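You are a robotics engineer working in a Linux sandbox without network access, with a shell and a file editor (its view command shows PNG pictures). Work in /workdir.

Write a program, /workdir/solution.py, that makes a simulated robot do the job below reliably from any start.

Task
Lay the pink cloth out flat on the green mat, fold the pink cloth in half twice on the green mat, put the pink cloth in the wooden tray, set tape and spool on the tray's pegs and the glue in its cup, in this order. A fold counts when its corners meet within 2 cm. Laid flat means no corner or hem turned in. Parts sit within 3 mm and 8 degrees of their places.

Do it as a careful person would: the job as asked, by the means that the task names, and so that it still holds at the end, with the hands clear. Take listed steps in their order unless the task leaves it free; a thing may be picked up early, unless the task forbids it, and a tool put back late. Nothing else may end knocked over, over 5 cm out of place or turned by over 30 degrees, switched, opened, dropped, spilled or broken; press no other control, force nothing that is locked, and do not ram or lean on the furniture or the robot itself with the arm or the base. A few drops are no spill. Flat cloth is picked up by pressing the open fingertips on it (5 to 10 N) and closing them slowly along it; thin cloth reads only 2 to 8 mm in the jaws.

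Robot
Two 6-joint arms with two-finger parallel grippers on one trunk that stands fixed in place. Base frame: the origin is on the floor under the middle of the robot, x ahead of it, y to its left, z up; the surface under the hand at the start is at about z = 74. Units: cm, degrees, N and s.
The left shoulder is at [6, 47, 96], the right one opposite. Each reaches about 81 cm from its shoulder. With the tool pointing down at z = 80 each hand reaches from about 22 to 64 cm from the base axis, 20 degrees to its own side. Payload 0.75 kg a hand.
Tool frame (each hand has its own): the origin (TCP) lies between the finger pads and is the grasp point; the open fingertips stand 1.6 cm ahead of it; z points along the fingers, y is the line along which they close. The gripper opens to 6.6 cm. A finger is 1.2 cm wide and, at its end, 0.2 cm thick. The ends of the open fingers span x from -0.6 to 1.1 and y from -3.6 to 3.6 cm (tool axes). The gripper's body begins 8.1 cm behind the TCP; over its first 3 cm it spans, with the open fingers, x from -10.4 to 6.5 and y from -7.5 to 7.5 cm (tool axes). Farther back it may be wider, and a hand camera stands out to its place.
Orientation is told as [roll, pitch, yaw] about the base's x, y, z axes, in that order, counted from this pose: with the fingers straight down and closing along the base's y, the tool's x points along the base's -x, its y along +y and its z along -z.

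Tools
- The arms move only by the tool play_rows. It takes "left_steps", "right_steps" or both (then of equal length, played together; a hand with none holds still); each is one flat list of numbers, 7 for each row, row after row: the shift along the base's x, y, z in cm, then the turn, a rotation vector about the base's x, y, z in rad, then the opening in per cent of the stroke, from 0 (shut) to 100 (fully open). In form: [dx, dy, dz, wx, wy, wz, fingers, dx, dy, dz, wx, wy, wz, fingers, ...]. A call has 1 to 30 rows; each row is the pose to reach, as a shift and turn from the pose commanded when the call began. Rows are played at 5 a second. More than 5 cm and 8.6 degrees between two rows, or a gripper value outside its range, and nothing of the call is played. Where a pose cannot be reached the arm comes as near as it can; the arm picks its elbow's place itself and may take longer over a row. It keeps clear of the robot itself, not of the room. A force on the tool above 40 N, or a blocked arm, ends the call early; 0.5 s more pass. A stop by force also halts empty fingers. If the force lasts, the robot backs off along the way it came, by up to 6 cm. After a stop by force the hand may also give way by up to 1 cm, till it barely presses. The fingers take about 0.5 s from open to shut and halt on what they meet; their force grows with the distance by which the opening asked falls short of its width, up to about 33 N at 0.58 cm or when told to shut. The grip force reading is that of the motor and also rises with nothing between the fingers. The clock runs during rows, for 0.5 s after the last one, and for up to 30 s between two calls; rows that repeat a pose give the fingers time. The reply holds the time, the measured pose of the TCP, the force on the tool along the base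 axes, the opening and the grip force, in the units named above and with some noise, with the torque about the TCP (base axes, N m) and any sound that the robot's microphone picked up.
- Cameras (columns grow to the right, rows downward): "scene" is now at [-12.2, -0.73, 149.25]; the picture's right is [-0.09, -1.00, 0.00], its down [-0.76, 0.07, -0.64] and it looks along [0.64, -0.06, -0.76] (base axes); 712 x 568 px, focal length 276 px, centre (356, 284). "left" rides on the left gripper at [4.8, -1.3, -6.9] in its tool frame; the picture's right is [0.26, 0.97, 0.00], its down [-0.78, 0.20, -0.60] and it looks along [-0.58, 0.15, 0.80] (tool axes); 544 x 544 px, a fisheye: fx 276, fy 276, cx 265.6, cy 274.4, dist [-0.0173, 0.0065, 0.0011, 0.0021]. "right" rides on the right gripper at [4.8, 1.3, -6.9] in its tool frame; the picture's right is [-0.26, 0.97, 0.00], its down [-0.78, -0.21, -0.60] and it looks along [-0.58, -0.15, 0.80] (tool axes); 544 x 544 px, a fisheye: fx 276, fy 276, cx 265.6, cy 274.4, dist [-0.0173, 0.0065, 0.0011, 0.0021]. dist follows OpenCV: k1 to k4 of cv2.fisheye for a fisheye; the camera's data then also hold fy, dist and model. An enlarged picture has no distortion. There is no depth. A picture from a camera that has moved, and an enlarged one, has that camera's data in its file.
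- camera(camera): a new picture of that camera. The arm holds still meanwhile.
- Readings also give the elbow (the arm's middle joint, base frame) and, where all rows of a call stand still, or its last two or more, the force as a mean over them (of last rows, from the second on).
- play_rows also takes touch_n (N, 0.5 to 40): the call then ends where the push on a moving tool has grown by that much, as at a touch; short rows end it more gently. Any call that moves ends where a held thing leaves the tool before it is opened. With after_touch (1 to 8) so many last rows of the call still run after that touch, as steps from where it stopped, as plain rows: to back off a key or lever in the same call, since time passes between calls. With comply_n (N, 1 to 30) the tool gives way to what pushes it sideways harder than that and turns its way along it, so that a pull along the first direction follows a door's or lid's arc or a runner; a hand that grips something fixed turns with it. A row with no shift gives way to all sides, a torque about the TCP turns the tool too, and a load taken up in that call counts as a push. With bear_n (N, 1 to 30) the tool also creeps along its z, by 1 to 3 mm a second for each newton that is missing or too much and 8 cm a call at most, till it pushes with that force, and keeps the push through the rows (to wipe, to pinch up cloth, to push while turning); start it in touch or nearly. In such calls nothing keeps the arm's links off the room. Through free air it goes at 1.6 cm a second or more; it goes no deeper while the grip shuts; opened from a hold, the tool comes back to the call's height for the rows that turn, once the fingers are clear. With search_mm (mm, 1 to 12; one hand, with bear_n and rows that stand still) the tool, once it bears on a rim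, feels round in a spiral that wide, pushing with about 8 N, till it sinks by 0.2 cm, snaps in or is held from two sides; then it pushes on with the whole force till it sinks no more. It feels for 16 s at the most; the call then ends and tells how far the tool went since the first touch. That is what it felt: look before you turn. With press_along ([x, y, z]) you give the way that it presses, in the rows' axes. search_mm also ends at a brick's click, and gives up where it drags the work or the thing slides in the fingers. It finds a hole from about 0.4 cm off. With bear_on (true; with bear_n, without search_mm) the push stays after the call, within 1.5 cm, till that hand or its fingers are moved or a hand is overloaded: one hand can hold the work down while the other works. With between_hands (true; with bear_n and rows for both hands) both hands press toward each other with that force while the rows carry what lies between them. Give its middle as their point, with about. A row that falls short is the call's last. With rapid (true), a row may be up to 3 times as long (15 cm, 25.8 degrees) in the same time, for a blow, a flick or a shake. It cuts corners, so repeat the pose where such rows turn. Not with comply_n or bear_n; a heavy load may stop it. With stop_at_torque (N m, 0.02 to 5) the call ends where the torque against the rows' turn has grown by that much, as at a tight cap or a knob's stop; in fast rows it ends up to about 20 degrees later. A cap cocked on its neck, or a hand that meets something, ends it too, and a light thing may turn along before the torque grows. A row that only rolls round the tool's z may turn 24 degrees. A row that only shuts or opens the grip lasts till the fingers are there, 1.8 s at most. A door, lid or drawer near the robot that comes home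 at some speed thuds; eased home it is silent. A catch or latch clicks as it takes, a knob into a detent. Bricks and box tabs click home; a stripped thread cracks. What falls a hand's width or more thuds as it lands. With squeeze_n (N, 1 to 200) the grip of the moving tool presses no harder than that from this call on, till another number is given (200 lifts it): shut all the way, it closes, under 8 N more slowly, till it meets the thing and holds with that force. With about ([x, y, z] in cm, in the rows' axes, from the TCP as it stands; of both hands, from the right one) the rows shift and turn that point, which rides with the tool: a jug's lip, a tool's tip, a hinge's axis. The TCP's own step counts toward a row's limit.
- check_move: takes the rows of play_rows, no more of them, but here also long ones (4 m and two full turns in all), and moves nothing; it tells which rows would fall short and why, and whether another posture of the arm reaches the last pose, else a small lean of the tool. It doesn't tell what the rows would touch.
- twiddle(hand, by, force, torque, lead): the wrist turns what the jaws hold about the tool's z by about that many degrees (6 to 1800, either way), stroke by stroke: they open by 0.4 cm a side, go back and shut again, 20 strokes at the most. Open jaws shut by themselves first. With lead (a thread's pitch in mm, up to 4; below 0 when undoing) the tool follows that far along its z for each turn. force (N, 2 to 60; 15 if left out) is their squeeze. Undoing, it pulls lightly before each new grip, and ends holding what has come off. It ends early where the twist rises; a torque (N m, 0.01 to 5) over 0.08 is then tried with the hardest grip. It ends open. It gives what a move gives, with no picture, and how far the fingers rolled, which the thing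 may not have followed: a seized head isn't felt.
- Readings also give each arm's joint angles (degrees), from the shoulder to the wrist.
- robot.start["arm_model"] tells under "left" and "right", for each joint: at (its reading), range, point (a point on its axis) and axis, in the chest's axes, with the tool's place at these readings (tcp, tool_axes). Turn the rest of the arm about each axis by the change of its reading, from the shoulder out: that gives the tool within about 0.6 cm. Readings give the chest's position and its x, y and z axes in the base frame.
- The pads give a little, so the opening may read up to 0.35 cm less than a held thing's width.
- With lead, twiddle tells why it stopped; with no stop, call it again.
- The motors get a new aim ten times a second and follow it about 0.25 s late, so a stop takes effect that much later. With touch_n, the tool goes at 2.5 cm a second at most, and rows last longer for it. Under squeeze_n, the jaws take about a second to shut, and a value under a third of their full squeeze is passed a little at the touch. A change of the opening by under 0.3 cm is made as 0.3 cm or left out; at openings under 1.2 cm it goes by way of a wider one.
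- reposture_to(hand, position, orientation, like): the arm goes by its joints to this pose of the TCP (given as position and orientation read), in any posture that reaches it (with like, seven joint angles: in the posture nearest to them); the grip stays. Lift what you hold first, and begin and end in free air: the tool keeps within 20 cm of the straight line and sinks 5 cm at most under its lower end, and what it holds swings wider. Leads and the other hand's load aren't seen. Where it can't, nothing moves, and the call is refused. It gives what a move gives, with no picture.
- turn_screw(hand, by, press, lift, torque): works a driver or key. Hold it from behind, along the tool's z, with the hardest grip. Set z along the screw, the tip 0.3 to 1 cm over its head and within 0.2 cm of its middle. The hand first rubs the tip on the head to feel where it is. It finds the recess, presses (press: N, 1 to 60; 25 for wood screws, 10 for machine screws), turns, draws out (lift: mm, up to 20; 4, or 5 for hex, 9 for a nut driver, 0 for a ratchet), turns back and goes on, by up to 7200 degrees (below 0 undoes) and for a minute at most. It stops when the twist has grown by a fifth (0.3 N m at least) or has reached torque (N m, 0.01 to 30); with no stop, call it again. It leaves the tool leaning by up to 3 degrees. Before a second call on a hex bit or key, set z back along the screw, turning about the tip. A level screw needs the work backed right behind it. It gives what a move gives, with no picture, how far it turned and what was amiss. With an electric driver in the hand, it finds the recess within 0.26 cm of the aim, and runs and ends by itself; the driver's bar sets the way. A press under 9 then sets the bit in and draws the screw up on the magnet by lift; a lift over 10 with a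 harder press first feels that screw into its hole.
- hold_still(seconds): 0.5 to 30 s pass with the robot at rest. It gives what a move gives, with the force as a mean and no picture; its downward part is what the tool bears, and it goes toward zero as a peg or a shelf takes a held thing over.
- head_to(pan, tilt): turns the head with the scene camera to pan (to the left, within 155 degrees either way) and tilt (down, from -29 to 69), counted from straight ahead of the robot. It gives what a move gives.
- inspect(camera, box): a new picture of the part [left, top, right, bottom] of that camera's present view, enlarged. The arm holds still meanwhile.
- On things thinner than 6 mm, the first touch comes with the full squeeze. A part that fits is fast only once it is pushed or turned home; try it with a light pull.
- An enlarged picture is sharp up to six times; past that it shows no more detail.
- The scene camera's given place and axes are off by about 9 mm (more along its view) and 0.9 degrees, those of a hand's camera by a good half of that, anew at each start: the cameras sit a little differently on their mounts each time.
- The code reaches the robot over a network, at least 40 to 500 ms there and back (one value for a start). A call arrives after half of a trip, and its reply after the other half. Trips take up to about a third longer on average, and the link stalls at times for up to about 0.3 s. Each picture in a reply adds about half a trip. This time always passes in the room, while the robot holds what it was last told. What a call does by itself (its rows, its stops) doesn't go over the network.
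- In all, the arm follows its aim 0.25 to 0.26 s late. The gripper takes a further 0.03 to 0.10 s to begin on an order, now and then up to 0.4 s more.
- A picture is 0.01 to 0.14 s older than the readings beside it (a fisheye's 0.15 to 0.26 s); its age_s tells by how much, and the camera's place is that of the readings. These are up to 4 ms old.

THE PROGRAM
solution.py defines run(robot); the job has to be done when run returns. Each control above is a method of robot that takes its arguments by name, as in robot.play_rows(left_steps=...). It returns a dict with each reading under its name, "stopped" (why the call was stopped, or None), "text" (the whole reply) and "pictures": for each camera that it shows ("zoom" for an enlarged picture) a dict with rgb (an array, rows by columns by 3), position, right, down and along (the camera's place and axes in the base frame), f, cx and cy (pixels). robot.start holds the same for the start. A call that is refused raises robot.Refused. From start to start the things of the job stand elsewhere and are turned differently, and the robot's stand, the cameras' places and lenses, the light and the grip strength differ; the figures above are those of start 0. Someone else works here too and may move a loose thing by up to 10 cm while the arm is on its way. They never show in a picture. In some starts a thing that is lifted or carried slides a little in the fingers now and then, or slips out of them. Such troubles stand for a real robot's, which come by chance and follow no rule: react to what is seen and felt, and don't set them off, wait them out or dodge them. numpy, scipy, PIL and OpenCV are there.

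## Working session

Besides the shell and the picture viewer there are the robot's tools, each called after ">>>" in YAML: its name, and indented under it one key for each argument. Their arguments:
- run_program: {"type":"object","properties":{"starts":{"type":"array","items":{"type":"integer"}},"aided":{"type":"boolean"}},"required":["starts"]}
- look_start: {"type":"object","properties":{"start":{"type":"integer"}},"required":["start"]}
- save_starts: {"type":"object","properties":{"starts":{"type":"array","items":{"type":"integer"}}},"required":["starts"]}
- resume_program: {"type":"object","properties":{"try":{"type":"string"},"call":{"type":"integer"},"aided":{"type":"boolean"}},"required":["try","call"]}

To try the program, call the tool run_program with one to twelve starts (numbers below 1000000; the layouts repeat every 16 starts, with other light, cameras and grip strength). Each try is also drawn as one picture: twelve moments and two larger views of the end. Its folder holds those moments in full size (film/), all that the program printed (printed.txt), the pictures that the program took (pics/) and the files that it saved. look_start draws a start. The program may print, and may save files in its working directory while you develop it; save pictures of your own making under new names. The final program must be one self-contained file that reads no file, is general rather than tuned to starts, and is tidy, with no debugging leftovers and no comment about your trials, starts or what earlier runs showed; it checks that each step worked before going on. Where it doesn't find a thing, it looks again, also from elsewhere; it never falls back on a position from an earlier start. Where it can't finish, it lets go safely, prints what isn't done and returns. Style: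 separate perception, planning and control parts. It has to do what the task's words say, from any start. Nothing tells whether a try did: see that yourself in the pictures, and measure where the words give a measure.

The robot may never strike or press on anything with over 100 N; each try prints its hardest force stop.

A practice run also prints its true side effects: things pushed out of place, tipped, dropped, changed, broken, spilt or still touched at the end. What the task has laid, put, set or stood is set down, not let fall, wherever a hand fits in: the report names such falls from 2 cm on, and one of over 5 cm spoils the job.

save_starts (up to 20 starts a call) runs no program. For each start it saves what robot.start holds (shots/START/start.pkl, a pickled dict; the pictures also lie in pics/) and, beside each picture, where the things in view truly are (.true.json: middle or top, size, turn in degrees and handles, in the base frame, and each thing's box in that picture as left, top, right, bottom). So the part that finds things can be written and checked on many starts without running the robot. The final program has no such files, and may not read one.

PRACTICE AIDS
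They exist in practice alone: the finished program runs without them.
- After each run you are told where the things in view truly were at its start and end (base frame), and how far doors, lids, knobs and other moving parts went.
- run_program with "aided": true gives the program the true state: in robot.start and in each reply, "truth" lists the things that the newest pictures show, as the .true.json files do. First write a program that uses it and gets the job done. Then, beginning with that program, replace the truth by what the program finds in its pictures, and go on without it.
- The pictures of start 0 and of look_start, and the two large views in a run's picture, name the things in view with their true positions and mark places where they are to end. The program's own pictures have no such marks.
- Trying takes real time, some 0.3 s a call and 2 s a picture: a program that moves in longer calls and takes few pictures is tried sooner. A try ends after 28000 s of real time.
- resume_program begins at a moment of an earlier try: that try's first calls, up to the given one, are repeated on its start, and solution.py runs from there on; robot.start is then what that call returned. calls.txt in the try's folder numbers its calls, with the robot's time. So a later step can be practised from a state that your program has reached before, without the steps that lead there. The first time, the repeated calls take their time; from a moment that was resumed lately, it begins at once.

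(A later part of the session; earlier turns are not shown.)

```bash
cd /workdir && python3 dev/brief.py runs/114_start{0..5} | head -200; wc -l src/*.py
```

```text
== runs/114_start0 001:0.26 
  [20 30s] HEAP L+ trail 002:0.31 003:0.32 R+ trail 004:0.36 L+ lay_out 005:0.46 R+ 006:0.68 007:0.72 FLAT=7.33F(17.8) 
  [60 156s] END LR-[0.23,0.0] <spreading: a side hem is not in the hand> 008:0.65 FLAT=10.98F(13.9) 
  [68 180s] END LR+ 009:0.46 pull 010:0.68 FLAT=14.07F(16.3) 
  [87 231s] END LR+ 011:0.38 pull 012:0.38 
  [101 265s] HEAP R+ trail 013:0.30 014:0.31 L+ trail 015:0.42 R+ lay_out 016:0.40 L+ 017:0.49 R+ 018:0.44 019:0.46 <SystemError: time> end 424s
== runs/114_start1 001:0.28 
  [20 24s] HEAP L+ trail 002:0.22 003:0.27 <spreading: the hand found no hold> 004:0.27 
  [34 60s] HEAP L-[0.0,6.2] 005:0.25 L+ trail 006:0.33 007:0.35 <STOP stopped in row 18 (right hand): the held thing left the tool; the> R+ trail 008:0.25 009:0.27 <spreading: the hand found no hold> 010:0.27 
  [68 141s] HEAP R+ trail 011:0.36 012:0.37 L+ trail 013:0.40 R+ lay_out 014:0.40 L+ 015:0.30 <spreading: the hand found no hold> 016:0.35 
  [109 268s] HEAP L+ trail 017:0.24 018:0.24 R+ trail 019:0.20 020:0.24 <spreading: the hand found no hold> 021:0.24 
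  [134 331s] HEAP R+ trail 022:0.28 023:0.31 <spreading: the hand found no hold> 024:0.31 
  [148 362s] HEAP R+ trail 025:0.28 026:0.30 <spreading: the hand found no hold> 027:0.30 <SystemError: time> end 397s
== runs/114_start2 001:0.32 
  [20 28s] HEAP L+ trail 002:0.51 003:0.51 R+ trail 004:0.32 L+ lay_out 005:0.50 006:0.54 
  [51 126s] END LR+ 007:0.63 pull 008:0.98 FLAT=0.64T(34.3) 009:0.98 
  [72 182s] fold_once LR+ 011:0.48 F1=1.62(2.3) <starting over with the cloth: the cloth does not lie true after 1 fold> 012:0.48 
  [90 225s] END LR+ 013:0.31 pull 014:0.31 
  [104 256s] HEAP R+ trail 015:0.27 016:0.28 L-[0.0,6.16] 017:0.28 L-[0.0,6.16] 018:0.27 L+ trail 019:0.31 R+ lay_out 020:0.28 L+ 021:0.19 R+ 022:0.28 023:0.31 <SystemError: time> end 455s
== runs/114_start3 001:0.24 
  [20 29s] HEAP L+ trail 002:0.16 003:0.29 <spreading: the hand found no hold> 004:0.29 
  [34 63s] HEAP L+ trail 005:0.25 006:0.27 <STOP stopped in row 17 (right hand): the held thing left the tool; the> R+ trail 007:0.13 008:0.17 <spreading: the hand found no hold> 009:0.17 
  [60 132s] HEAP R+ trail 010:0.16 011:0.20 <spreading: the hand found no hold> 012:0.20 
  [74 165s] HEAP R+ trail 013:0.16 014:0.19 <spreading: the hand found no hold> 015:0.19 
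  [88 198s] HEAP R+ trail 016:0.21 017:0.23 <spreading: the hand found no hold> 018:0.23 
  [102 231s] HEAP R+ trail 019:0.28 020:0.29 L+ trail 021:0.21 022:0.26 <spreading: the hand found no hold> 023:0.26 
  [127 295s] HEAP L+ trail 024:0.28 025:0.32 R+ trail 026:0.32 027:0.35 L+ trail 028:0.25 <spreading: the hand found no hold> 029:0.27 <SystemError: time> end 388s
== runs/114_start4 001:0.30 
  [20 24s] HEAP L+ trail 002:0.26 003:0.31 R+ trail 004:0.39 005:0.40 L+ trail 006:0.39 R+ lay_out 007:0.59 L+ 008:0.41 R+ 009:0.27 <STOP stopped in row 5 (left hand): the force on the tool passed its li> <spreading: stopped in row 5 (left hand): the force on the tool passed > 010:0.32 
  [83 201s] HEAP R+ trail 011:0.30 012:0.32 <spreading: the hand found no hold> 013:0.32 
  [97 236s] HEAP R+ trail 014:0.27 015:0.29 <spreading: the hand found no hold> 016:0.29 
  [111 271s] HEAP R+ trail 017:0.30 018:0.31 L+ trail 019:0.49 R+ lay_out 020:0.53 L+ 021:0.68 022:0.71 FLAT=8.10F(13.3) <SystemError: time> end 387s
== runs/114_start5 001:0.31 
  [20 28s] HEAP <spreading: the cloth has been moved> 002:0.31 
  [25 36s] HEAP L+ trail 003:0.34 004:0.37 R+ trail 005:0.38 L+ lay_out 006:0.70 007:0.72 FLAT=6.93F(17.8) 
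  [56 125s] END LR+ 008:0.62 pull 009:0.99 FLAT=0.72T(34.7) 010:0.99 
  [77 177s] fold_once LR+ 012:0.47 F1=0.98(4.7) rot 013:0.50 F1=1.20(4.4) <starting over with the cloth: the cloth does not lie true after 1 fold> 014:0.50 
  [102 235s] HEAP R+ trail 015:0.44 L+ lay_out 016:0.36 R+ 017:0.39 L+ 018:0.47 019:0.50 
  [141 352s] HEAP L+ trail 020:0.34 R+ lay_out 021:0.52 022:0.57 <SystemError: time> end 417s
  298 src/10_base.py
  144 src/20_cloth_vision.py
  174 src/30_part_vision.py
  166 src/40_arm.py
  145 src/50_plan.py
   59 src/55_part_plan.py
  271 src/60_control.py
  282 src/70_spread.py
  210 src/75_fold.py
  129 src/90_parts.py
   33 src/95_job.py
 1911 total
```

```bash
cd /workdir && cat src/70_spread.py
```

```text
# ======================================================================== the job: cloth

class ClothHands:
    """Finds the cloth, pinches it up and lets go of it."""

    def __init__(self, rig):
        self.rig = rig

    def holding(self):
        return [side for side in SIDES if self.rig.holds(side)]

    def look(self):
        """The cloth's outline; where it is missing or cut off, the free hands leave and the view widens."""
        rig, centre = self.rig, np.array([47.0, 12.0])
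        outline = find_cloth(rig.table_view(centre, (27.0, 48.0)), centre, 60.0)
        if outline is None or np.abs(outline.points - centre)[:, 1].max() > 47.0:
            rig.park(*[side for side in SIDES if side not in self.holding()])
            outline = find_cloth(rig.table_view(centre * [1, 0], (40.0, 75.0)), centre * [1, 0], 75.0)
        if outline is None:
            raise Trouble("the cloth is not in view")
        return outline

    def hover(self, outline, places, opening, height=3.0):
        """Takes hands to just over these places, and makes sure that a loose cloth still lies as it did."""
        rig, loose = self.rig, not self.holding()
        paths = {side: [rig.place(side).at_height(max(rig.tips(side)[2], MAT_Z + 9.0)), place.moved(9.0 * UP),
                        place.moved(height * UP)] for side, place in places.items()}
        rig.follow(paths, opening=opening)
        if loose:
            now = find_cloth(rig.table_view(outline.middle, 32.0), outline.middle, 36.0)
            if now is not None and not outline.holds(now, 1.3):
                raise Trouble("the cloth has been moved")

    def take(self, outline, places, exact=False):
        """Pinches the cloth up at these places, one a hand; tells whether all hands hold it."""
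        rig = self.rig
        self.hover(outline, places, PINCH_WIDTH)
        low = {side: place.moved(0.5 * UP) for side, place in places.items()}
        if exact:
            rig.home_in(low, 0.12, slack=0.4)
        else:
            rig.follow({side: [place] for side, place in low.items()}, speed=1.2, settle=1)
        rig.gather(list(places), 6.0)
        return self.lift(places, 3.0)

    def scoop(self, point, inward, roll, push):
        """The right hand slides its lower finger under a crease at this point, and shuts."""
        rig, place = self.rig, scoop_place(self.rig.arms["right"], point, inward, roll, 3.5)
        if norm(rig.tips("right")[:2] - place.p[:2]) > 2.0:
            rig.go("right", place.moved(6.0 * UP), opening=3.5)
        rig.go("right", place, speed=1.5, settle=2)
        rig.reach("right", place, 0.3, tries=1)
        rig.press({"right": push * inward}, 2.0)
        rig.shut("right")

    def lift(self, sides, height):
        """Lifts hands that have just shut on the cloth; tells whether they all hold it."""
        rig = self.rig
        rig.follow({side: [rig.place(side).moved(height * UP)] for side in sides}, speed=1.5, may_stop=True)
        return all(rig.holds(side) for side in sides)

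    def release(self, *sides, park=True):
        self.rig.fingers(sides, PINCH_WIDTH)
        if park:
            self.rig.park(*sides)

    def put_down(self):
        """Lowers whatever the hands still hold, and lets go of it."""
        rig, held = self.rig, self.holding()
        if any(rig.tips(side)[2] > MAT_Z + 4.0 for side in held):
            rig.follow({side: [rig.place(side).at_height(MAT_Z + 3.0)] for side in held}, may_stop=True)
        self.release(*SIDES)


class Pair:
    """Two grips on the cloth, which move like the ends of one bar so that the cloth is never twisted.

    The bar's way is the bearing from the right hand to the left one.
    """

    def __init__(self, rig):
        self.rig = rig
        left, right = (rig.tips(side)[:2] for side in SIDES)
        self.middle, self.way, self.span = (left + right) / 2, bearing(left - right), norm(left - right)
        self.headings = {side: rig.aim[side].heading - self.way for side in SIDES}
        self.square = 90.0 + rig.mat.yaw

    def has_ahead(self, point):
        """Whether a point lies on the bar's right, which is ahead once the bar is square."""
        return cross2(toward(self.way), point - self.middle) < 0

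    def places(self, middle, height, way=None, lean=(0.0, 0.0)):
        """The hands' places; lean is the level direction, in degrees long, in which the fingers are rolled."""
        way = self.square if way is None else way
        places = {}
        for side in SIDES:
            heading = self.headings[side] + way
            p = at(middle + SIGN[side] * toward(way) * self.span / 2, MAT_Z + height)
            places[side] = self.rig.arms[side].allowed(Place(p, heading, 0.0, toward(heading + 90.0) @ lean))
        return places

    def follow(self, *steps, **options):
        self.rig.follow({side: [step[side] for step in steps] for side in SIDES}, **options)
        if not all(self.rig.holds(side) for side in SIDES):
            raise Trouble("the cloth has slipped out")

    def hang(self, middle, height):
        """Lifts the cloth clear of the table and turns the bar square to the mat."""
        turning = wrap(self.square - self.way)
        steps = [self.places(self.middle + u * (middle - self.middle), np.interp(u, (0, 1), (12.0, height)),
                             self.way + u * turning) for u in (0.35, 0.7, 1.0)]
        self.follow({side: self.rig.place(side).moved(6.0 * UP) for side in SIDES}, *steps, settle=1)

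    def stretch(self, most):
        """Draws the hands apart until the cloth between them is taut, or this long."""
        rig = self.rig
        for side in 3 * SIDES:
            before = self.span
            if before > most - 2.0:
                self.span = max(before, min(before + 1.0, most))
                return
            rig.fingers([side], *[0.0] * 10, bear_n=2.0, press_along=[0, SIGN[side], 0])
            self.span = norm(rig.tips("left") - rig.tips("right"))
            if self.span - before < 1.2:
                self.span -= 0.5
                return

    def leave(self, shift):
        """Opens the fingers a little, draws them off the cloth by a level shift, and takes the hands away."""
        rig = self.rig
        rig.fingers(SIDES, 2.5)
        rig.follow({side: [rig.place(side).moved(at(shift, rise)) for rise in (2.5, 8.0)] for side in SIDES}, speed=1.5)
        rig.park(*SIDES)


class Spreader(ClothHands):
    """Opens the cloth out by hanging it up and laying it down as a trail, then pulls it smooth."""

    def __init__(self, rig):
        super().__init__(rig)
        self.goal = room_on_mat(rig.mat, (45.5, -2.0), CLOTH / 2)
        self.lays = 0            # tries at laying from an end since the cloth was last taken as a heap
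        self.pulls = 0           # pulls since the last lay
        self.near_misses = 0     # lays that left the cloth nearly flat
        self.heaps = 0           # times that it was taken as a heap
        self.held_end = None     # the bearing that the end held last faces

    def run(self):
        """Works on the cloth until it lies flat on the mat."""
        self.rig.park(*SIDES)
        for _ in range(40):
            try:
                sheet = Sheet(self.look(), self.rig.mat)
                if self.is_flat(sheet) and self.is_placed(sheet):
                    return
                self.work_on(sheet)
            except Trouble as trouble:
                print("spreading:", trouble)
                self.put_down()
        raise Trouble("the cloth does not lie flat")

    def is_flat(self, sheet):
        """Handling leaves creases, so that small flaws count for less after several lays."""
        return sheet.flaw_as_open() < min(0.8 + 0.15 * self.near_misses, 1.6)

    def is_placed(self, sheet):
        return sheet.extent < MAT_HALF - 0.3 and norm(sheet.corners.mean(0) - self.goal) < 5.0

    def work_on(self, sheet):
        ends = reachable_ends(sheet.outline, self.rig.arms, self.held_end)
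        beyond, aside = (sheet.corners.mean(0) - self.goal) @ turn("z", self.rig.mat.yaw)[:2, :2]
        nearly_flat = sheet.flaw_as_open() < 2.5
        if nearly_flat and self.pulls < 2 and abs(aside) < 3.0:
            self.pull(sheet, -1 if beyond > 0 else 1)
        elif ends and self.lays < 5:
            self.near_misses += nearly_flat
            self.lays += 1
            self.lay_from_end(sheet.outline, ends[0])
        else:
            self.lays = 0
            self.lay_out(self.find_diagonal(sheet.outline))

    def take_one_of(self, side, outline, find, first=0):
        """One hand pinches up one of the spots that find picks from an outline, trying them in turn."""
        for tries in range(first, first + 3):
            places = [place for spot in find(outline) if (place := plan_pinch(self.rig.arms[side], spot))]
            if not places:
                break
            if self.take(outline, {side: places[tries % len(places)]}):
                return
            self.release(side)
            outline = self.look()
        raise Trouble("the hand found no hold")

    def trail(self, side):
        """Hangs the cloth from one hand and lays it down behind that hand; returns its outline."""
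        rig, sign = self.rig, SIGN[side]
        top, low = np.array([27.0, -sign * 13.0, 119.0]), np.array([62.0, sign * 20.0, MAT_Z + 2.0])
        top, low = (Place(p, -sign * 47.0) for p in (top, low))
        rig.go(side, rig.place(side).at_height(max(rig.tips(side)[2], 100.0)), top, settle=3)
        rig.go(side, low.moved(at(4.0 * unit((top.p - low.p)[:2]), 1.5)), low, speed=3.0)
        outline = self.look()
        if not rig.holds(side) or outline.depth(low.p) < -12.0:
            raise Trouble("the cloth has slipped out")
        return outline

    def find_diagonal(self, outline):
        """Passes the trail's tip from hand to hand until both hold far corners; returns the hand that took last."""
        side = "left" if outline.middle[1] > 0 else "right"
        self.take_one_of(side, outline, lambda o: spots_beside(o, heap_corners(o), 3.5), self.heaps)
        self.heaps += 1
        for least in (34.0, 30.0, 25.0, 25.0):
            outline, grip = self.trail(side), self.rig.tips(side)[:2]
            short = norm(far_tip(outline, grip).xy - grip) < least
            if short:
                self.release(side)
                outline = self.look()
            side = OTHER[side]
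            self.take_one_of(side, outline, lambda o: spots_beside(o, [far_tip(o, grip)]))
            if not short:
                return side
        raise Trouble("the cloth stays bunched")

    def lay_out(self, keeper):
        """Lays the cloth from both hands; one of them takes a trailing corner in turn, until a whole end trails."""
        rig = self.rig
        for lays in range(3):
            picker, pair = OTHER[keeper], Pair(rig)
            y = 1.0 + SIGN[keeper] * np.clip(14.5 - pair.span / 2, 0.0, 3.0)
            pair.hang(np.array([32.0, y]), CLOTH)
            pair.stretch(CLOTH - 5.0)
            pair.follow(pair.places(np.array([26.0, y]), CLOTH), settle=4)
            pair.follow(*[pair.places(np.array([x, y]), z) for x, z in ((27.0, CLOTH - 4.0), (52.0, 6.0), (62.0, 2.0))],
                        speed=2.5)
            outline, grip, other = self.look(), rig.tips(keeper)[:2], rig.tips(picker)[:2]
            if lays == 2 or any(abs(end.facing) > 140.0 for end in reachable_ends(outline, rig.arms)):
                break
            self.release(picker, park=False)
            self.take_one_of(picker, outline, lambda o: spots_beside(o, trailing_corners(o, grip, other), across=grip))
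            keeper = picker
        self.held_end, self.pulls = 0.0, 2
        self.release(*SIDES)

    def lay_from_end(self, outline, end):
        """Hangs the cloth from its side hems and lays its long part, then its short part outward with some slack."""
        rig = self.rig
        if not self.take(outline, {side: plan_pinch(rig.arms[side], spot) for side, spot in end.spots.items()}):
            raise Trouble("a side hem is not in the hand")
        pair = Pair(rig)
        way = 1 if pair.has_ahead(pair.middle + toward(end.facing)) else -1
        back = -way * toward(rig.mat.yaw)
        body, flap = CLOTH - END_BERTH - PINCH_WIDTH / 2, END_BERTH - PINCH_WIDTH / 2
        stop = self.goal + back * (CLOTH / 2 + 1.5 - body + 0.35 * flap)
        start = stop + (body + 3.0) * back
        start[0] = np.clip(start[0], 24.5, 72.0)
        pair.hang(self.goal, body + 4.0)
        pair.stretch(CLOTH - 2 * HEM_INSET + 1.0)
        pair.follow(pair.places(start, body + 2.5), settle=3)
        pair.follow(pair.places(start - 4.0 * back, body - 2.0), pair.places(stop + 4.0 * back, flap + 3.5),
                    pair.places(stop, flap + 1.3, lean=-15.0 * back), speed=2.5, settle=1)
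        pair.follow(pair.places(stop + 0.42 * flap * back, 0.7 * flap, lean=-15.0 * back),
                    pair.places(stop + 0.7 * flap * back, 1.5, lean=-15.0 * back), speed=1.5, settle=1)
        pair.leave(np.zeros(2))
        self.held_end, self.pulls = bearing(-back), 0
        self.pull(Sheet(self.look(), rig.mat), way)

    def pull(self, sheet, way):
        """Shut fingertips press lightly on the corners of the near (-1) or far (1) end and draw them outward."""
        rig, self.pulls = self.rig, self.pulls + 1
        slides, places = plan_pull(sheet, rig.mat, way, self.goal), {}
        for side, (start, end) in slides.items():
            outer = max(start, end, key=lambda xy: norm(xy - rig.arms[side].shoulder[:2]))
            place = plan_touch(rig.arms[side], outer, rig.arms[side].azimuth(outer))
            if place is None or sheet.outline.depth(start) < 0.5 or norm(end - start) > 24.0:
                return
            places[side] = standing_on(start, place.heading, place.tilt)
        self.hover(sheet.outline, places, 0.0)
        rig.follow({side: [place.moved(0.8 * UP)] for side, place in places.items()}, speed=1.2, settle=1)
        rig.press({side: end - start for side, (start, end) in slides.items()}, 2.0)
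        rig.park(*SIDES)
```

```bash
cd /workdir && cat src/50_plan.py src/60_control.py
```

```text
# ======================================================================== planning: cloth

PINCH_WIDTH = 6.2
HEM_INSET = 2.4                  # from a hem to the fingertips that pinch along it
CORNER_BERTH = 8.0               # a pinch that is nearer to a corner leaves it curled
END_BERTH = 10.0                 # from the end of an open cloth to the pinches on its side hems


class Spot(NamedTuple):
    """A point just inside an edge of the cloth, and the way inward from that edge."""
    xy: np.ndarray
    inward: np.ndarray


def spot_beside(outline, corner, way, distance, inset=HEM_INSET):
    """The spot this far along the edge that leaves a corner counter-clockwise (1) or clockwise (-1)."""
    edge = np.roll(outline.points, -np.linalg.norm(outline.points - corner.xy, axis=1).argmin(), 0)[::way]
    lengths = np.linalg.norm(edge - corner.xy, axis=1)
    ends = np.array([edge[np.argmax(lengths > distance + k * PINCH_WIDTH / 2)] for k in (-1, 1)])
    inward = toward(bearing(ends[1] - ends[0]) + way * 90.0)
    shift = max(np.arange(1.0, 6.0, 0.1),
                key=lambda s: min(inset, *(outline.depth(end + s * inward) for end in ends)) - 0.1 * s)
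    return Spot(ends.mean(0) + shift * inward, inward)


def spots_beside(outline, corners, inset=HEM_INSET, across=None):
    """The spots next to these corners; of each corner's two, that whose edge runs more across a direction is first."""
    spots = []
    for corner in corners:
        pair = [spot_beside(outline, corner, way, CORNER_BERTH, inset) for way in (1, -1)]
        if across is not None:
            pair.sort(key=lambda spot: -abs(spot.inward @ unit(across - corner.xy)))
        spots += pair
    return spots


def standing_on(xy, heading, tilt):
    """The place at which the fingertips' lowest edge touches the mat at this point."""
    edge = turn("ZY", [heading, -tilt]) @ TOOL_DOWN @ [0.55 * np.clip(tilt / 6.0, -1.0, 1.0), 0.0, 0.0]
    return Place(at(xy, MAT_Z) - edge, heading, tilt)


def plan_touch(arm, xy, heading):
    """The most upright place with both fingertips on the mat about this point, or None if it is out of reach."""
    tilt = arm.level_tilt(at(xy, MAT_Z + 3.0), heading)
    if tilt is None or abs(arm.spin(xy, heading)) > Arm.MOST_SPIN:
        return None
    return standing_on(xy, heading, tilt)


def plan_pinch(arm, spot, swings=(0, 180, 20, -20, 160, -160)):
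    """The place for a pinch that closes along the spot's edge, or None; the hand faces inward if it can."""
    options = [(abs(place.tilt) + abs(arm.spin(place.p, place.heading)) / 4.0 + 8.0 * rank, place)
               for rank, swing in enumerate(swings)
               if (place := plan_touch(arm, spot.xy, bearing(spot.inward) + swing))]
    return min(options, key=lambda option: option[0])[1] if options else None


def heap_corners(outline):
    """Corners of a heap; sharp ones that stand out come first."""
    corners = outline.corners(150.0) or [outline.farthest(lambda p: -p[:, 0])]
    return sorted(corners, key=lambda c: max(c.angle, 55.0) - 3.0 * norm(c.xy - outline.middle))


def far_tip(outline, grip):
    return outline.farthest(lambda p: np.linalg.norm(p - grip, axis=1))


def trailing_corners(outline, grip, other):
    """Corners of a cloth laid down from two hands; those next to the first hand's corner come first."""
    along = unit(other - grip)
    depth = np.abs(cross2(along, outline.points - grip))

    def rank(corner):
        offset = corner.xy - grip
        return (-abs(cross2(along, offset)) + 0.35 * (offset @ along) + max(corner.angle - 100.0, 0.0) / 15.0
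                + 2.0 * max(norm(offset) - CLOTH + 1.0, 0.0))

    corners = [c for c in outline.corners(155.0) if norm(c.xy - grip) > 17.0
               and abs(cross2(along, c.xy - grip)) > 0.6 * depth.max()]
    return sorted(corners, key=rank)


class End(NamedTuple):
    """One end of an open cloth: the bearing that it faces, and each hand's spot on a side hem."""
    facing: float
    spots: dict


def reachable_ends(outline, arms, avoid=None):
    """The ends that both hands can take; clear and near ones come first, one that faces the bearing to avoid last."""
    ends = []
    for hem in find_hems(outline) if outline.area > 0.45 * CLOTH ** 2 else ():
        facing = wrap(bearing(hem.second.xy - hem.first.xy) - 90.0)
        spots = [spot_beside(outline, hem.first, -1, END_BERTH), spot_beside(outline, hem.second, 1, END_BERTH)]
        spots = dict(zip(SIDES, spots[::-1] if abs(facing) < 60.0 else spots))
        if (hem.doubt < 11.0 and norm(spots["left"].xy - spots["right"].xy) > 22.5
                and all(plan_pinch(arms[side], spot) for side, spot in spots.items())):
            avoided = avoid is not None and abs(wrap(facing - avoid)) < 45.0
            awkward = np.interp(abs(facing), (20.0, 90.0, 160.0), (0.8, 5.0, 0.0))
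            ends.append((hem.doubt + 4.0 * avoided + awkward, End(facing, spots)))
    return [end for _, end in sorted(ends, key=lambda option: option[0])]


def room_on_mat(mat, handy, half_size):
    """The middle, nearest to a handy point, for a thing that is to lie well within the mat."""
    room = MAT_HALF - 2.5 - np.asarray(half_size)
    return mat.to_base(np.clip(mat.to_local(handy), -room, room))


def plan_pull(sheet, mat, way, goal):
    """Where each hand presses by a corner of the near (-1) or far (1) end, and where it slides to.

    The slide takes up the cloth's slack, and draws it on toward the goal for its middle.
    """
    corners = mat.to_local(sheet.corners)
    held, free = (corners[[1, 2]], corners[[0, 3]])[::-way]
    goal = mat.to_local(goal)
    taut = (way * free[:, 0]).max() + CLOTH
    end = min(max(taut + 1.2, way * goal[0] + CLOTH / 2), MAT_HALF - 0.5)
    middle = free[:, 1].mean() + np.clip(goal[1] - free[:, 1].mean(), -1.0, 1.0) * min(max(end - taut, 0.0) / 4.0, 2.0)
    slides = {}
    for side, corner in zip(SIDES, held):
        inward = np.array([-1.7 * way, -1.8 * SIGN[side]])
        target = np.array([way * end, middle + SIGN[side] * (CLOTH / 2 + 0.7)])
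        start = max((mat.to_base(corner + k * inward) for k in (1.0, 1.3, 1.6, 2.0)),
                    key=lambda xy: min(sheet.outline.depth(xy), 1.3))
        slides[side] = start, start + mat.to_base(target) - mat.to_base(corner)
    return slides


def scoop_place(arm, point, inward, roll, width):
    """The hand, leaning back, with its lower fingertip just over the table before this point of an edge."""
    place = Place(at(point - 1.3 * inward, MAT_Z + 0.7), bearing(inward) - 90.0, 0.0, roll)
    R = arm.rotation(place)
    return place.moved(R[:, 1] * np.sign(R[2, 1]) * width / 2 + 0.6 * abs(R[2, 0]) * UP)


def sideways_place(side, p, heading, lean, phase=0.0):
    """A hand that leans to its own side, and is turned about its fingers by phase, its top going forward."""
    R = turn("ZYX", [heading, 0.0, -SIGN[side] * lean]) @ TOOL_DOWN @ turn("z", -SIGN[side] * phase)
    heading, pitch, roll = Rotation.from_matrix(R @ TOOL_DOWN).as_euler("ZYX", degrees=True)
    return Place(p, heading, -pitch, roll)

# ======================================================================== control

class Rig:
    """Moves the hands in true coordinates and takes calibrated pictures."""

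    def __init__(self, robot):
        self.robot, self.reply = robot, robot.start
        self.arms = {side: Arm(side, robot.start) for side in SIDES}
        self.lag = {side: np.zeros(6) for side in SIDES}
        self.opening = {side: STROKE for side in SIDES}
        self.empty = {side: 0.0 for side in SIDES}
        self.aim = {}
        for side, arm in self.arms.items():
            p, R = arm.read_pose(robot.start)
            self.aim[side] = Place(p + R @ TIPS, bearing(-R[:, 0]))
        self.scene = self.given_scene = View(robot.start["pictures"]["scene"])
        self.mat = None

    # ---- readings

    def joints(self, side):
        arm = self.arms[side]
        return arm.inverse(*arm.read_pose(self.reply))

    def pose(self, side):
        return self.arms[side].true_pose(self.joints(side))

    def place(self, side):
        return self.aim[side]._replace(p=self.tips(side))

    def tips(self, side):
        p, R = self.pose(side)
        return p + R @ TIPS

    def width(self, side):
        return self.reply[side + "_width"]

    # ---- pictures

    def scene_view(self, points):
        """An enlarged picture of the scene camera that shows these points."""
        pixels = self.scene.pixels(points)
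        size = np.array(self.scene.rgb.shape[1::-1])
        box = np.r_[np.clip(pixels.min(0), 0, size - 20), np.clip(pixels.max(0), 20, size)]
        reply = self.robot.inspect(camera="scene", box=[int(v) for v in box])
        return View(reply["pictures"]["zoom"]).posed(self.scene.p, self.scene.R)

    def table_view(self, centre, half, height=5.0):
        half = np.broadcast_to(half, 2)
        return self.scene_view([at(centre[:2] + half * [i, j], z) for i in (-1, 1) for j in (-1, 1)
                                for z in (TABLE_Z, TABLE_Z + height)])

    def hand_view(self, side, learn=False):
        """A hand camera's picture; with learn, the mat in it also refines the arm's model."""
        arm = self.arms[side]
        view = View(self.robot.camera(camera=side)["pictures"][side])
        if learn:
            guess = arm.corrected(view)
            located = locate_on_mat(guess, self.mat)
            if located and (len(arm.sightings) < 3 or norm(located.p - guess.p) < 1.0):
                if len(arm.tip_rays) < 5 and self.width(side) > STROKE - 0.1:
                    arm.learn_fingertips(view)
                arm.learn(view, located)
        return arm.corrected(view)

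    def find_tray(self, park=True):
        """The tray's frame; it stands to the right of the mat."""
        centre = self.mat.to_base([0.0, -38.0])
        for half in ((28.0, 30.0), (36.0, 42.0)):
            tray = find_tray(self.table_view(centre, half, 10.0), centre)
            if tray is not None:
                return tray
            if park:
                self.go("right", self.rest_place("right").moved([-6.0, -14.0, 6.0]))
        raise Trouble("the tray is not in view")

    # ---- motion

    def _leg(self, starts, ends, speed):
        """Joint readings for the rows of one straight leg, the same number for each hand."""
        turns = {s: self.arms[s].way_round(starts[s], ends[s]) for s in ends}
        size = max(max(norm(ends[s].p - starts[s].p), abs(turns[s]) / 3,
                       norm(np.subtract(ends[s][2:], starts[s][2:])) / 3) for s in ends)
        count = 2 + int(size / 1.5)
        tracks, effort = {}, np.full(count - 1, 1e-6)
        for side, end in ends.items():
            tracks[side] = self.arms[side].track(starts[side], end, turns[side], count)
            p, R = self.arms[side].forward(tracks[side])
            angles = np.linalg.norm(turn_vector(R[1:] @ R[:-1].transpose(0, 2, 1)), axis=1)
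            effort = np.max([effort, np.linalg.norm(np.diff(p, axis=0), axis=1) / speed, np.degrees(angles) / 6.8], 0)
        run = np.r_[0.0, np.cumsum(effort)]
        marks = np.linspace(0.0, run[-1], math.ceil(run[-1]) + 1)
        return {s: np.array([np.interp(marks, run, joint) for joint in t.T]).T for s, t in tracks.items()}

    def _commands(self, side, track):
        """Commanded joints for a track, led ahead of it by each joint's friction band."""
        now = self.joints(side)
        fade = np.clip(1.0 - np.arange(len(track)) / min(len(track) - 1, 6), 0.0, 1.0)[:, None]
        track = track + fade * (now - track[0])
        lags, anchor = [self.lag[side]], now.copy()
        for q in track[1:]:
            moves = np.abs(q - anchor) > 0.001
            lags.append(np.where(moves, np.sign(q - anchor) * Arm.FRICTION, lags[-1]))
            anchor[moves] = q[moves]
        self.lag[side] = lags[-1]
        return track + np.array(lags)

    def follow(self, paths, speed=3.6, settle=0, opening=None, may_stop=False, **options):
        """Moves one or both hands through lists of places; speed is in cm a row."""
        starts, legs = {side: self.place(side) for side in paths}, []
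        for ends in zip(*paths.values()):
            ends = dict(zip(paths, ends))
            legs.append(self._leg(starts, ends, speed))
            starts = ends
        poses = {}
        for side in paths:
            track = np.vstack([legs[0][side][:1]] + [leg[side][1:] for leg in legs])
            poses[side] = self._commands(side, track)
            self.aim[side] = starts[side]
            if opening is not None:
                self.opening[side] = opening
        while self._too_long(poses).any():
            gaps = np.nonzero(self._too_long(poses))[0]
            poses = {s: np.insert(q, gaps + 1, (q[gaps] + q[gaps + 1]) / 2, 0) for s, q in poses.items()}
        poses = {s: self.arms[s].forward(np.vstack([q] + [q[-1:]] * settle)) for s, q in poses.items()}
        count = len(next(iter(poses.values()))[0]) - 1
        bounds = np.linspace(0, count, math.ceil(count / 30) + 1).round().astype(int)
        for first, last in zip(bounds[:-1], bounds[1:]):
            rows = {side: np.c_[p[first + 1:last + 1] - p[first], turn_vector(R[first + 1:last + 1] @ R[first].T),
                                np.full(last - first, self.opening[side])] for side, (p, R) in poses.items()}
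            stopped = self.play(rows, **options)
            if stopped:
                for side in paths:
                    self.lag[side] = np.zeros(6)
                    self.aim[side] = self.place(side)._replace(heading=bearing(self.pose(side)[1][:, 1]) - 90.0)
                if may_stop:
                    return stopped
                raise Trouble(stopped)
        return None

    def _too_long(self, commands):
        long = False
        for side, q in commands.items():
            p, R = self.arms[side].forward(q)
            turns = np.linalg.norm(turn_vector(R[1:] @ R[:-1].transpose(0, 2, 1)), axis=1)
            long = long | (np.linalg.norm(np.diff(p, axis=0), axis=1) > 4.9) | (np.degrees(turns) > 8.4)
        return long

    def play(self, rows, **options):
        """Plays rows whose last column is the opening in cm; returns why it stopped, if it did."""
        scale = [1, 1, 1, 1, 1, 1, 100.0 / STROKE]
        steps = {side + "_steps": [round(float(v), 5) for v in (np.asarray(r) * scale).ravel()]
                 for side, r in rows.items()}
        self.reply = self.robot.play_rows(**steps, **options)
        return self.reply["stopped"]

    def go(self, side, *places, **options):
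        return self.follow({side: places}, **options)

    def reach(self, side, place, tolerance, tries=3, speed=2.0):
        """Goes to a place and corrects until the hand is there."""
        for _ in range(tries):
            if norm(self.tips(side) - place.p) < tolerance:
                break
            self.go(side, place, settle=1, speed=speed)

    def home_in(self, places, tolerance, slack=0.0):
        """Comes down to places the same way each time, so that the joints' friction repeats, till they are met.

        Up to slack is borne in other directions than that in which the fingers close.
        """
        def is_met(side, place):
            miss = self.tips(side) - place.p
            return abs(miss[:2] @ toward(place.heading + 90.0)) < tolerance and norm(miss) < max(tolerance, slack)

        for _ in range(4):
            backs = {side: at(0.8 * toward(self.arms[side].azimuth(p.p) + 140.0), 1.1) for side, p in places.items()}
            self.follow({side: [p.moved(backs[side])._replace(roll=p.roll + 1.5), p] for side, p in places.items()},
                        speed=0.7, settle=1)
            places = {side: place for side, place in places.items() if not is_met(side, place)}
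            if not places:
                break

    def sink(self, side, depth, **options):
        """Goes slowly straight down, with no allowance for joints that turn round."""
        depths = np.linspace(0.0, depth, 2 + int(depth / 0.2))[1:]
        return self.play({side: [[0, 0, -d, 0, 0, 0, self.opening[side]] for d in depths]}, **options)

    def fingers(self, sides, *openings, **options):
        """Works the fingers through these openings while the hands stand still."""
        for side in sides:
            self.opening[side] = openings[-1]
        return self.play({side: [[0, 0, 0, 0, 0, 0, w] for w in openings] for side in sides}, **options)

    def rest_place(self, side):
        p = at(self.arms[side].shoulder[:2] + 27.0 * toward(-SIGN[side] * 8.0), 102.0)
        return Place(p, self.arms[side].azimuth(p))

    def park(self, *sides):
        """Lifts open hands and takes them out of the scene camera's way."""
        raised = {s: self.place(s).at_height(max(self.tips(s)[2], 86.0)) for s in sides}
        self.follow({s: [raised[s], self.rest_place(s)] for s in sides})

    def press(self, slides, force):
        """Presses the fingertips on the table and slides them along it."""
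        steps = int(np.clip(max(map(norm, slides.values())) / 0.7, 7, 17))
        shares = np.r_[np.zeros(11), np.linspace(0.0, 1.0, steps + 1)[1:], 1.0, 1.0]
        rows = {side: [[*(share * slide), 0, 0, 0, 0, self.opening[side]] for share in shares]
                for side, slide in slides.items()}
        return self.play(rows, bear_n=force, press_along=DOWNWARD)

    def gather(self, sides, force, opening=0.0):
        """Presses the open fingertips on the table and closes them slowly along it."""
        width = self.opening[sides[0]]
        closing = np.linspace(width, opening, 1 + math.ceil((width - opening) / 0.9))
        if self.fingers(sides, *[width] * 11, *closing, opening, opening, bear_n=force, press_along=DOWNWARD):
            self.fingers(sides, opening, opening)

    def shut(self, side):
        if self.fingers([side], 0.0):
            self.fingers([side], 0.0)

    def holds(self, side):
        return self.opening[side] == 0.0 and self.width(side) > self.empty[side] + 0.105

    def let_go_safely(self):
        """Lowers what the hands hold until it is borne, opens them and takes them away."""
        try:
            for side in SIDES:
                if self.holds(side):
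                    self.go(side, self.place(side).at_height(TABLE_Z + 1.5), speed=1.0, touch_n=8.0, may_stop=True)
            self.fingers(SIDES, STROKE)
            self.park(*SIDES)
        except (Trouble, self.robot.Refused) as trouble:
            print("could not take the hands away:", trouble)

    # ---- calibration

    def calibrate(self):
        """Ties the scene camera and both arms to the mat, whose lines give true poses."""
        self.follow({side: [self.rest_place(side)] for side in SIDES}, opening=0.0, settle=3)
        self.empty = {side: self.width(side) for side in SIDES}
        self.scene = self.given_scene = View(self.robot.camera(camera="scene")["pictures"]["scene"])
        mat = find_mat(self.scene)
        if mat is None:
            raise Trouble("the mat is not in view")
        view = self.table_view(mat.origin, MAT_HALF + 4.0, 0.0)
        mat = find_mat(view) or mat
        fit = fit_grid(view, mat.yaw, rough=False)
        if fit is not None:
            R, phase, height = fit
            view = view.posed(at(view.p, MAT_Z + height), turn("z", mat.yaw) @ R)
            mat = mat._replace(origin=(find_mat(view) or mat).origin)
            mat = mat._replace(origin=mat.to_base(wrap(mat.to_local(view.p) - phase, 2.0)))
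            self.scene = self.scene.posed(view.p, view.R)
        self.mat = mat
        near = ((-15, 16, 86, 0), (-14, 17, 82, 55), (6, 17, 83, -10), (-3, 15, 79, -45), (-3, 4, 84, -35))
        turns = {"left": (0, 1, 2, 3, 4), "right": (4, 3, 2, 1, 0)}
        for step in range(len(near)):
            paths = {}
            for side in SIDES:
                x, y, z, spin = near[turns[side][step]]
                p = at(mat.to_base([x, SIGN[side] * y]), z)
                paths[side] = [Place(p, self.arms[side].azimuth(p) + SIGN[side] * spin)]
            self.follow(paths, opening=STROKE, settle=2)
            for side in SIDES:
                self.hand_view(side, learn=True)
        if min(len(arm.sightings) for arm in self.arms.values()) < 2:
            raise Trouble("the hand cameras do not see the mat")
```

```bash
cd /workdir && cat runs/114_start1/log.txt | cut -c1-220 | head -120; ls runs/114_start1 | head -80
```

```text
[18 20s] calibrated Frame(origin=array([43.8 , -4.25]), yaw=0.992039879022343) [-0.2   0.75] [5, 5] {'left': 0.0, 'right': 0.0}
[20 24s]   look d001_scene.jpg cover 0.28 [[35.0, 41.4, 74.1], [40.2, 32.4, 77.1], [40.0, 25.0, 74.1], [53.9, 41.6, 74.1]] 0.23
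[20 24s]    ends [] hems []
[20 24s] STAGE find_diagonal [6.59, 6.59]
[25 41s]   take [('left', array([44.73, 38.62]), 20, 0)] -> True [0.24, 6.59]
[25 41s] STAGE trail [0.24, 6.59]
[28 52s]   look d002_scene.jpg cover 0.22 [[57.5, 28.2, 75.0], [57.0, 16.7, 74.6], [49.8, 6.6, 74.3], [57.7, 8.4, 74.6]] 0.20
[31 57s]   look d003_scene.jpg cover 0.27 [[57.9, 29.1, 74.2], [57.0, 16.8, 74.6], [49.7, 6.3, 74.3], [57.7, 8.3, 74.6]] 0.22
[31 57s] spreading: the hand found no hold
[34 60s]   look d004_scene.jpg cover 0.27 [[57.9, 29.1, 74.2], [57.0, 16.8, 74.6], [49.7, 6.3, 74.3], [57.7, 8.3, 74.6]] 0.22
[34 60s]    ends [] hems []
[34 60s] STAGE find_diagonal [6.22, 6.2]
[39 71s]   take [('left', array([64.85, 24.57]), -73, 28)] -> False [0.0, 6.2]
[42 76s]   look d005_scene.jpg cover 0.25 [[58.1, 28.3, 74.3], [57.0, 16.8, 74.6], [49.7, 6.3, 74.3], [57.8, 8.3, 74.6]] 0.24
[47 94s]   take [('left', array([62.89, 27.58]), 9, 8)] -> True [0.25, 6.2]
[47 94s] STAGE trail [0.25, 6.2]
[50 105s]   look d006_scene.jpg cover 0.33 [[60.4, 24.3, 75.2], [50.7, 7.3, 74.7], [36.3, 2.6, 74.3], [50.0, 2.5, 74.3]] 0.33
[53 110s]   look d007_scene.jpg cover 0.35 [[60.3, 24.3, 74.1], [50.7, 7.3, 74.8], [36.3, 2.6, 74.3], [50.0, 2.5, 74.3]] 0.34
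[57 121s]    STOP stopped in row 18 (right hand): the held thing left the tool; the commanded pose is now the measured one
[59 124s]   take [('right', array([42.84,  7.61]), 86, 24)] -> True [6.17, 0.22]
[59 124s] STAGE trail [6.17, 0.22]
[62 133s]   look d008_scene.jpg cover 0.25 [[48.3, -0.8, 74.3], [53.9, -17.7, 75.7], [52.3, -22.5, 74.3], [55.8, -22.4, 75.9]] 0.24
[65 139s]   look d009_scene.jpg cover 0.27 [[48.3, -0.8, 74.3], [53.9, -17.4, 75.6], [52.2, -22.5, 74.3], [55.1, -23.2, 75.4]] 0.25
[65 139s] spreading: the hand found no hold
[68 141s]   look d010_scene.jpg cover 0.27 [[48.3, -0.8, 74.3], [53.9, -17.4, 75.6], [52.2, -22.5, 74.3], [55.1, -23.2, 75.4]] 0.25
[68 141s]    ends [] hems [(63, np.float64(15.9)), (59, np.float64(17.5))]
[68 141s] STAGE find_diagonal [6.17, 6.17]
[73 153s]   take [('right', array([ 60.19, -20.32]), 91, 14)] -> True [6.17, 0.2]
[73 153s] STAGE trail [6.17, 0.2]
[76 164s]   look d011_scene.jpg cover 0.36 [[48.6, 7.2, 74.3], [47.0, -9.3, 75.3], [55.6, -24.2, 74.8], [55.7, -22.4, 74.7]] 0.35
[79 169s]   look d012_scene.jpg cover 0.37 [[48.6, 7.2, 74.3], [47.0, -9.3, 75.3], [55.0, -23.5, 74.9], [55.7, -22.5, 74.6]] 0.36
[84 188s]   take [('left', array([49.02, -0.31]), 0, 28)] -> True [0.21, 6.17]
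[84 188s] STAGE trail [0.21, 6.17]
[87 197s]   look d013_scene.jpg cover 0.40 [[56.7, 21.5, 74.1], [50.2, 12.0, 74.4], [48.0, -12.9, 74.3], [48.1, 7.4, 75.8]] 0.38
[91 217s]   take [('right', array([53.24, -6.36]), 161, -24)] -> True [0.21, 0.27]
[91 217s] STAGE lay_out [0.21, 0.27]
[92 221s]    stretched 28.7 -> 29.7
[95 228s]   look d014_scene.jpg cover 0.40 [[53.4, 19.3, 74.1], [48.0, 7.7, 75.0], [56.0, -18.2, 74.3], [44.6, -0.1, 76.2]] 0.41
[95 228s]    ends [] hems [(6, np.float64(11.2)), (-6, np.float64(11.2)), (-3, np.float64(13.1)), (-2, np.float64(13.8))]
[100 246s]   take [('left', array([50.74,  6.09]), -43, 8)] -> True [0.39, 0.27]
[102 253s]    stretched 24.1 -> 23.9
[105 259s]   look d015_scene.jpg cover 0.30 [[43.0, 22.1, 74.1], [60.5, 16.6, 74.9], [55.7, -11.5, 74.3], [54.5, 10.6, 76.4]] 0.32
[105 259s]    ends [] hems [(-152, np.float64(9.6)), (-138, np.float64(13.7)), (-146, np.float64(16.2)), (8, np.float64(18.0))]
[106 261s] spreading: the hand found no hold
[109 268s]   look d016_scene.jpg cover 0.35 [[42.9, 22.1, 74.1], [61.4, 16.6, 75.7], [54.1, -13.7, 74.3], [54.6, 10.7, 76.5]] 0.35
[109 268s]    ends [] hems [(-161, np.float64(12.4))]
[109 268s] STAGE find_diagonal [6.23, 6.17]
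[114 281s]   take [('left', array([61.37,  8.09]), 1, 38)] -> True [0.22, 6.17]
[114 281s] STAGE trail [0.22, 6.17]
[117 292s]   look d017_scene.jpg cover 0.24 [[47.9, 5.1, 74.6], [64.6, 17.5, 74.6], [47.3, 15.6, 74.3], [55.3, 13.6, 74.8]] 0.22
[120 297s]   look d018_scene.jpg cover 0.24 [[47.9, 5.1, 74.5], [64.6, 17.1, 74.7], [47.3, 15.6, 74.3], [55.2, 13.6, 74.8]] 0.22
[125 314s]   take [('right', array([49.65, 10.68]), 45, 42)] -> True [6.16, 0.39]
[125 314s] STAGE trail [6.16, 0.39]
[128 324s]   look d019_scene.jpg cover 0.20 [[52.2, -21.6, 74.3], [52.9, -8.1, 74.3], [57.4, -22.5, 76.6], [51.1, -12.4, 76.1]] 0.20
[131 329s]   look d020_scene.jpg cover 0.24 [[51.8, -21.6, 74.3], [52.7, -8.0, 74.3], [56.5, -21.0, 77.3], [50.6, -12.6, 76.2]] 0.22
[131 329s] spreading: the hand found no hold
[134 331s]   look d021_scene.jpg cover 0.24 [[51.8, -21.6, 74.3], [52.7, -8.0, 74.3], [56.5, -21.0, 77.3], [50.6, -12.6, 76.2]] 0.22
[134 331s]    ends [] hems []
[134 331s] STAGE find_diagonal [6.16, 6.24]
[139 344s]   take [('right', array([56.61, -9.28]), -9, 20)] -> True [6.16, 0.18]
[139 344s] STAGE trail [6.16, 0.18]
[142 354s]   look d022_scene.jpg cover 0.28 [[41.8, -15.3, 74.3], [49.9, -12.9, 77.4], [52.2, -21.3, 74.3], [61.6, -25.2, 75.3]] 0.26
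[145 360s]   look d023_scene.jpg cover 0.31 [[41.3, -14.8, 74.3], [49.6, -12.7, 77.2], [52.1, -21.3, 74.3], [61.8, -25.2, 75.2]] 0.28
[145 360s] spreading: the hand found no hold
[148 362s]   look d024_scene.jpg cover 0.31 [[41.3, -14.8, 74.3], [49.6, -12.7, 77.2], [52.1, -21.3, 74.3], [61.8, -25.2, 75.2]] 0.28
[148 362s]    ends [] hems [(-122, np.float64(15.2)), (36, np.float64(20.0))]
[148 362s] STAGE find_diagonal [6.16, 6.17]
[153 379s]   take [('right', array([ 61.79, -20.03]), 80, 18)] -> True [6.16, 0.32]
[153 379s] STAGE trail [6.16, 0.32]
[156 390s]   look d025_scene.jpg cover 0.28 [[45.0, -16.8, 74.3], [52.4, -11.8, 75.9], [47.8, -16.5, 74.3], [57.5, -27.0, 76.3]] 0.25
[159 395s]   look d026_scene.jpg cover 0.30 [[44.9, -16.9, 74.3], [52.3, -11.4, 75.9], [47.8, -16.5, 74.3], [58.4, -27.0, 75.3]] 0.26
[159 395s] spreading: the hand found no hold
[162 397s]   look d027_scene.jpg cover 0.30 [[44.9, -16.9, 74.3], [52.3, -11.4, 75.9], [47.8, -16.5, 74.3], [58.4, -27.0, 75.3]] 0.26
[162 397s]    ends [] hems []
[162 397s] Traceback (most recent call last):
  File "solution.py", line 1997, in run
    try: _run(_Robot(robot))
         ~~~~^^^^^^^^^^^^^^^
  File "solution.py", line 1907, in run
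    fold_and_stow(rig, todo)
    ~~~~~~~~~~~~~^^^^^^^^^^^
  File "solution.py", line 1888, in fold_and_stow
    Spreader(rig).run()
    ~~~~~~~~~~~~~~~~~^^
  File "solution.py", line 1415, in run
    self.work_on(sheet)
    ~~~~~~~~~~~~^^^^^^^
  File "solution.py", line 1440, in work_on
    self.lay_out(self.find_diagonal(sheet.outline))
                 ~~~~~~~~~~~~~~~~~~^^^^^^^^^^^^^^^
  File "solution.py", line 1949, in g
    if before: before(*a, **k)
               ~~~~~~^^^^^^^^^
  File "<string>", line 10, in <lambda>
  File "<string>", line 7, in _stage
SystemError: time

[162 397s] real time 1061
calls.txt
d001_scene.jpg
d002_scene.jpg
d003_scene.jpg
d004_scene.jpg
d005_scene.jpg
d006_scene.jpg
d007_scene.jpg
d008_scene.jpg
d009_scene.jpg
d010_scene.jpg
d011_scene.jpg
d012_scene.jpg
d013_scene.jpg
d014_scene.jpg
d015_scene.jpg
d016_scene.jpg
d017_scene.jpg
d018_scene.jpg
d019_scene.jpg
d020_scene.jpg
d021_scene.jpg
d022_scene.jpg
d023_scene.jpg
d024_scene.jpg
d025_scene.jpg
d026_scene.jpg
d027_scene.jpg
film
film.png
log.txt
pics
printed.txt
solution.py
state.pkl
```

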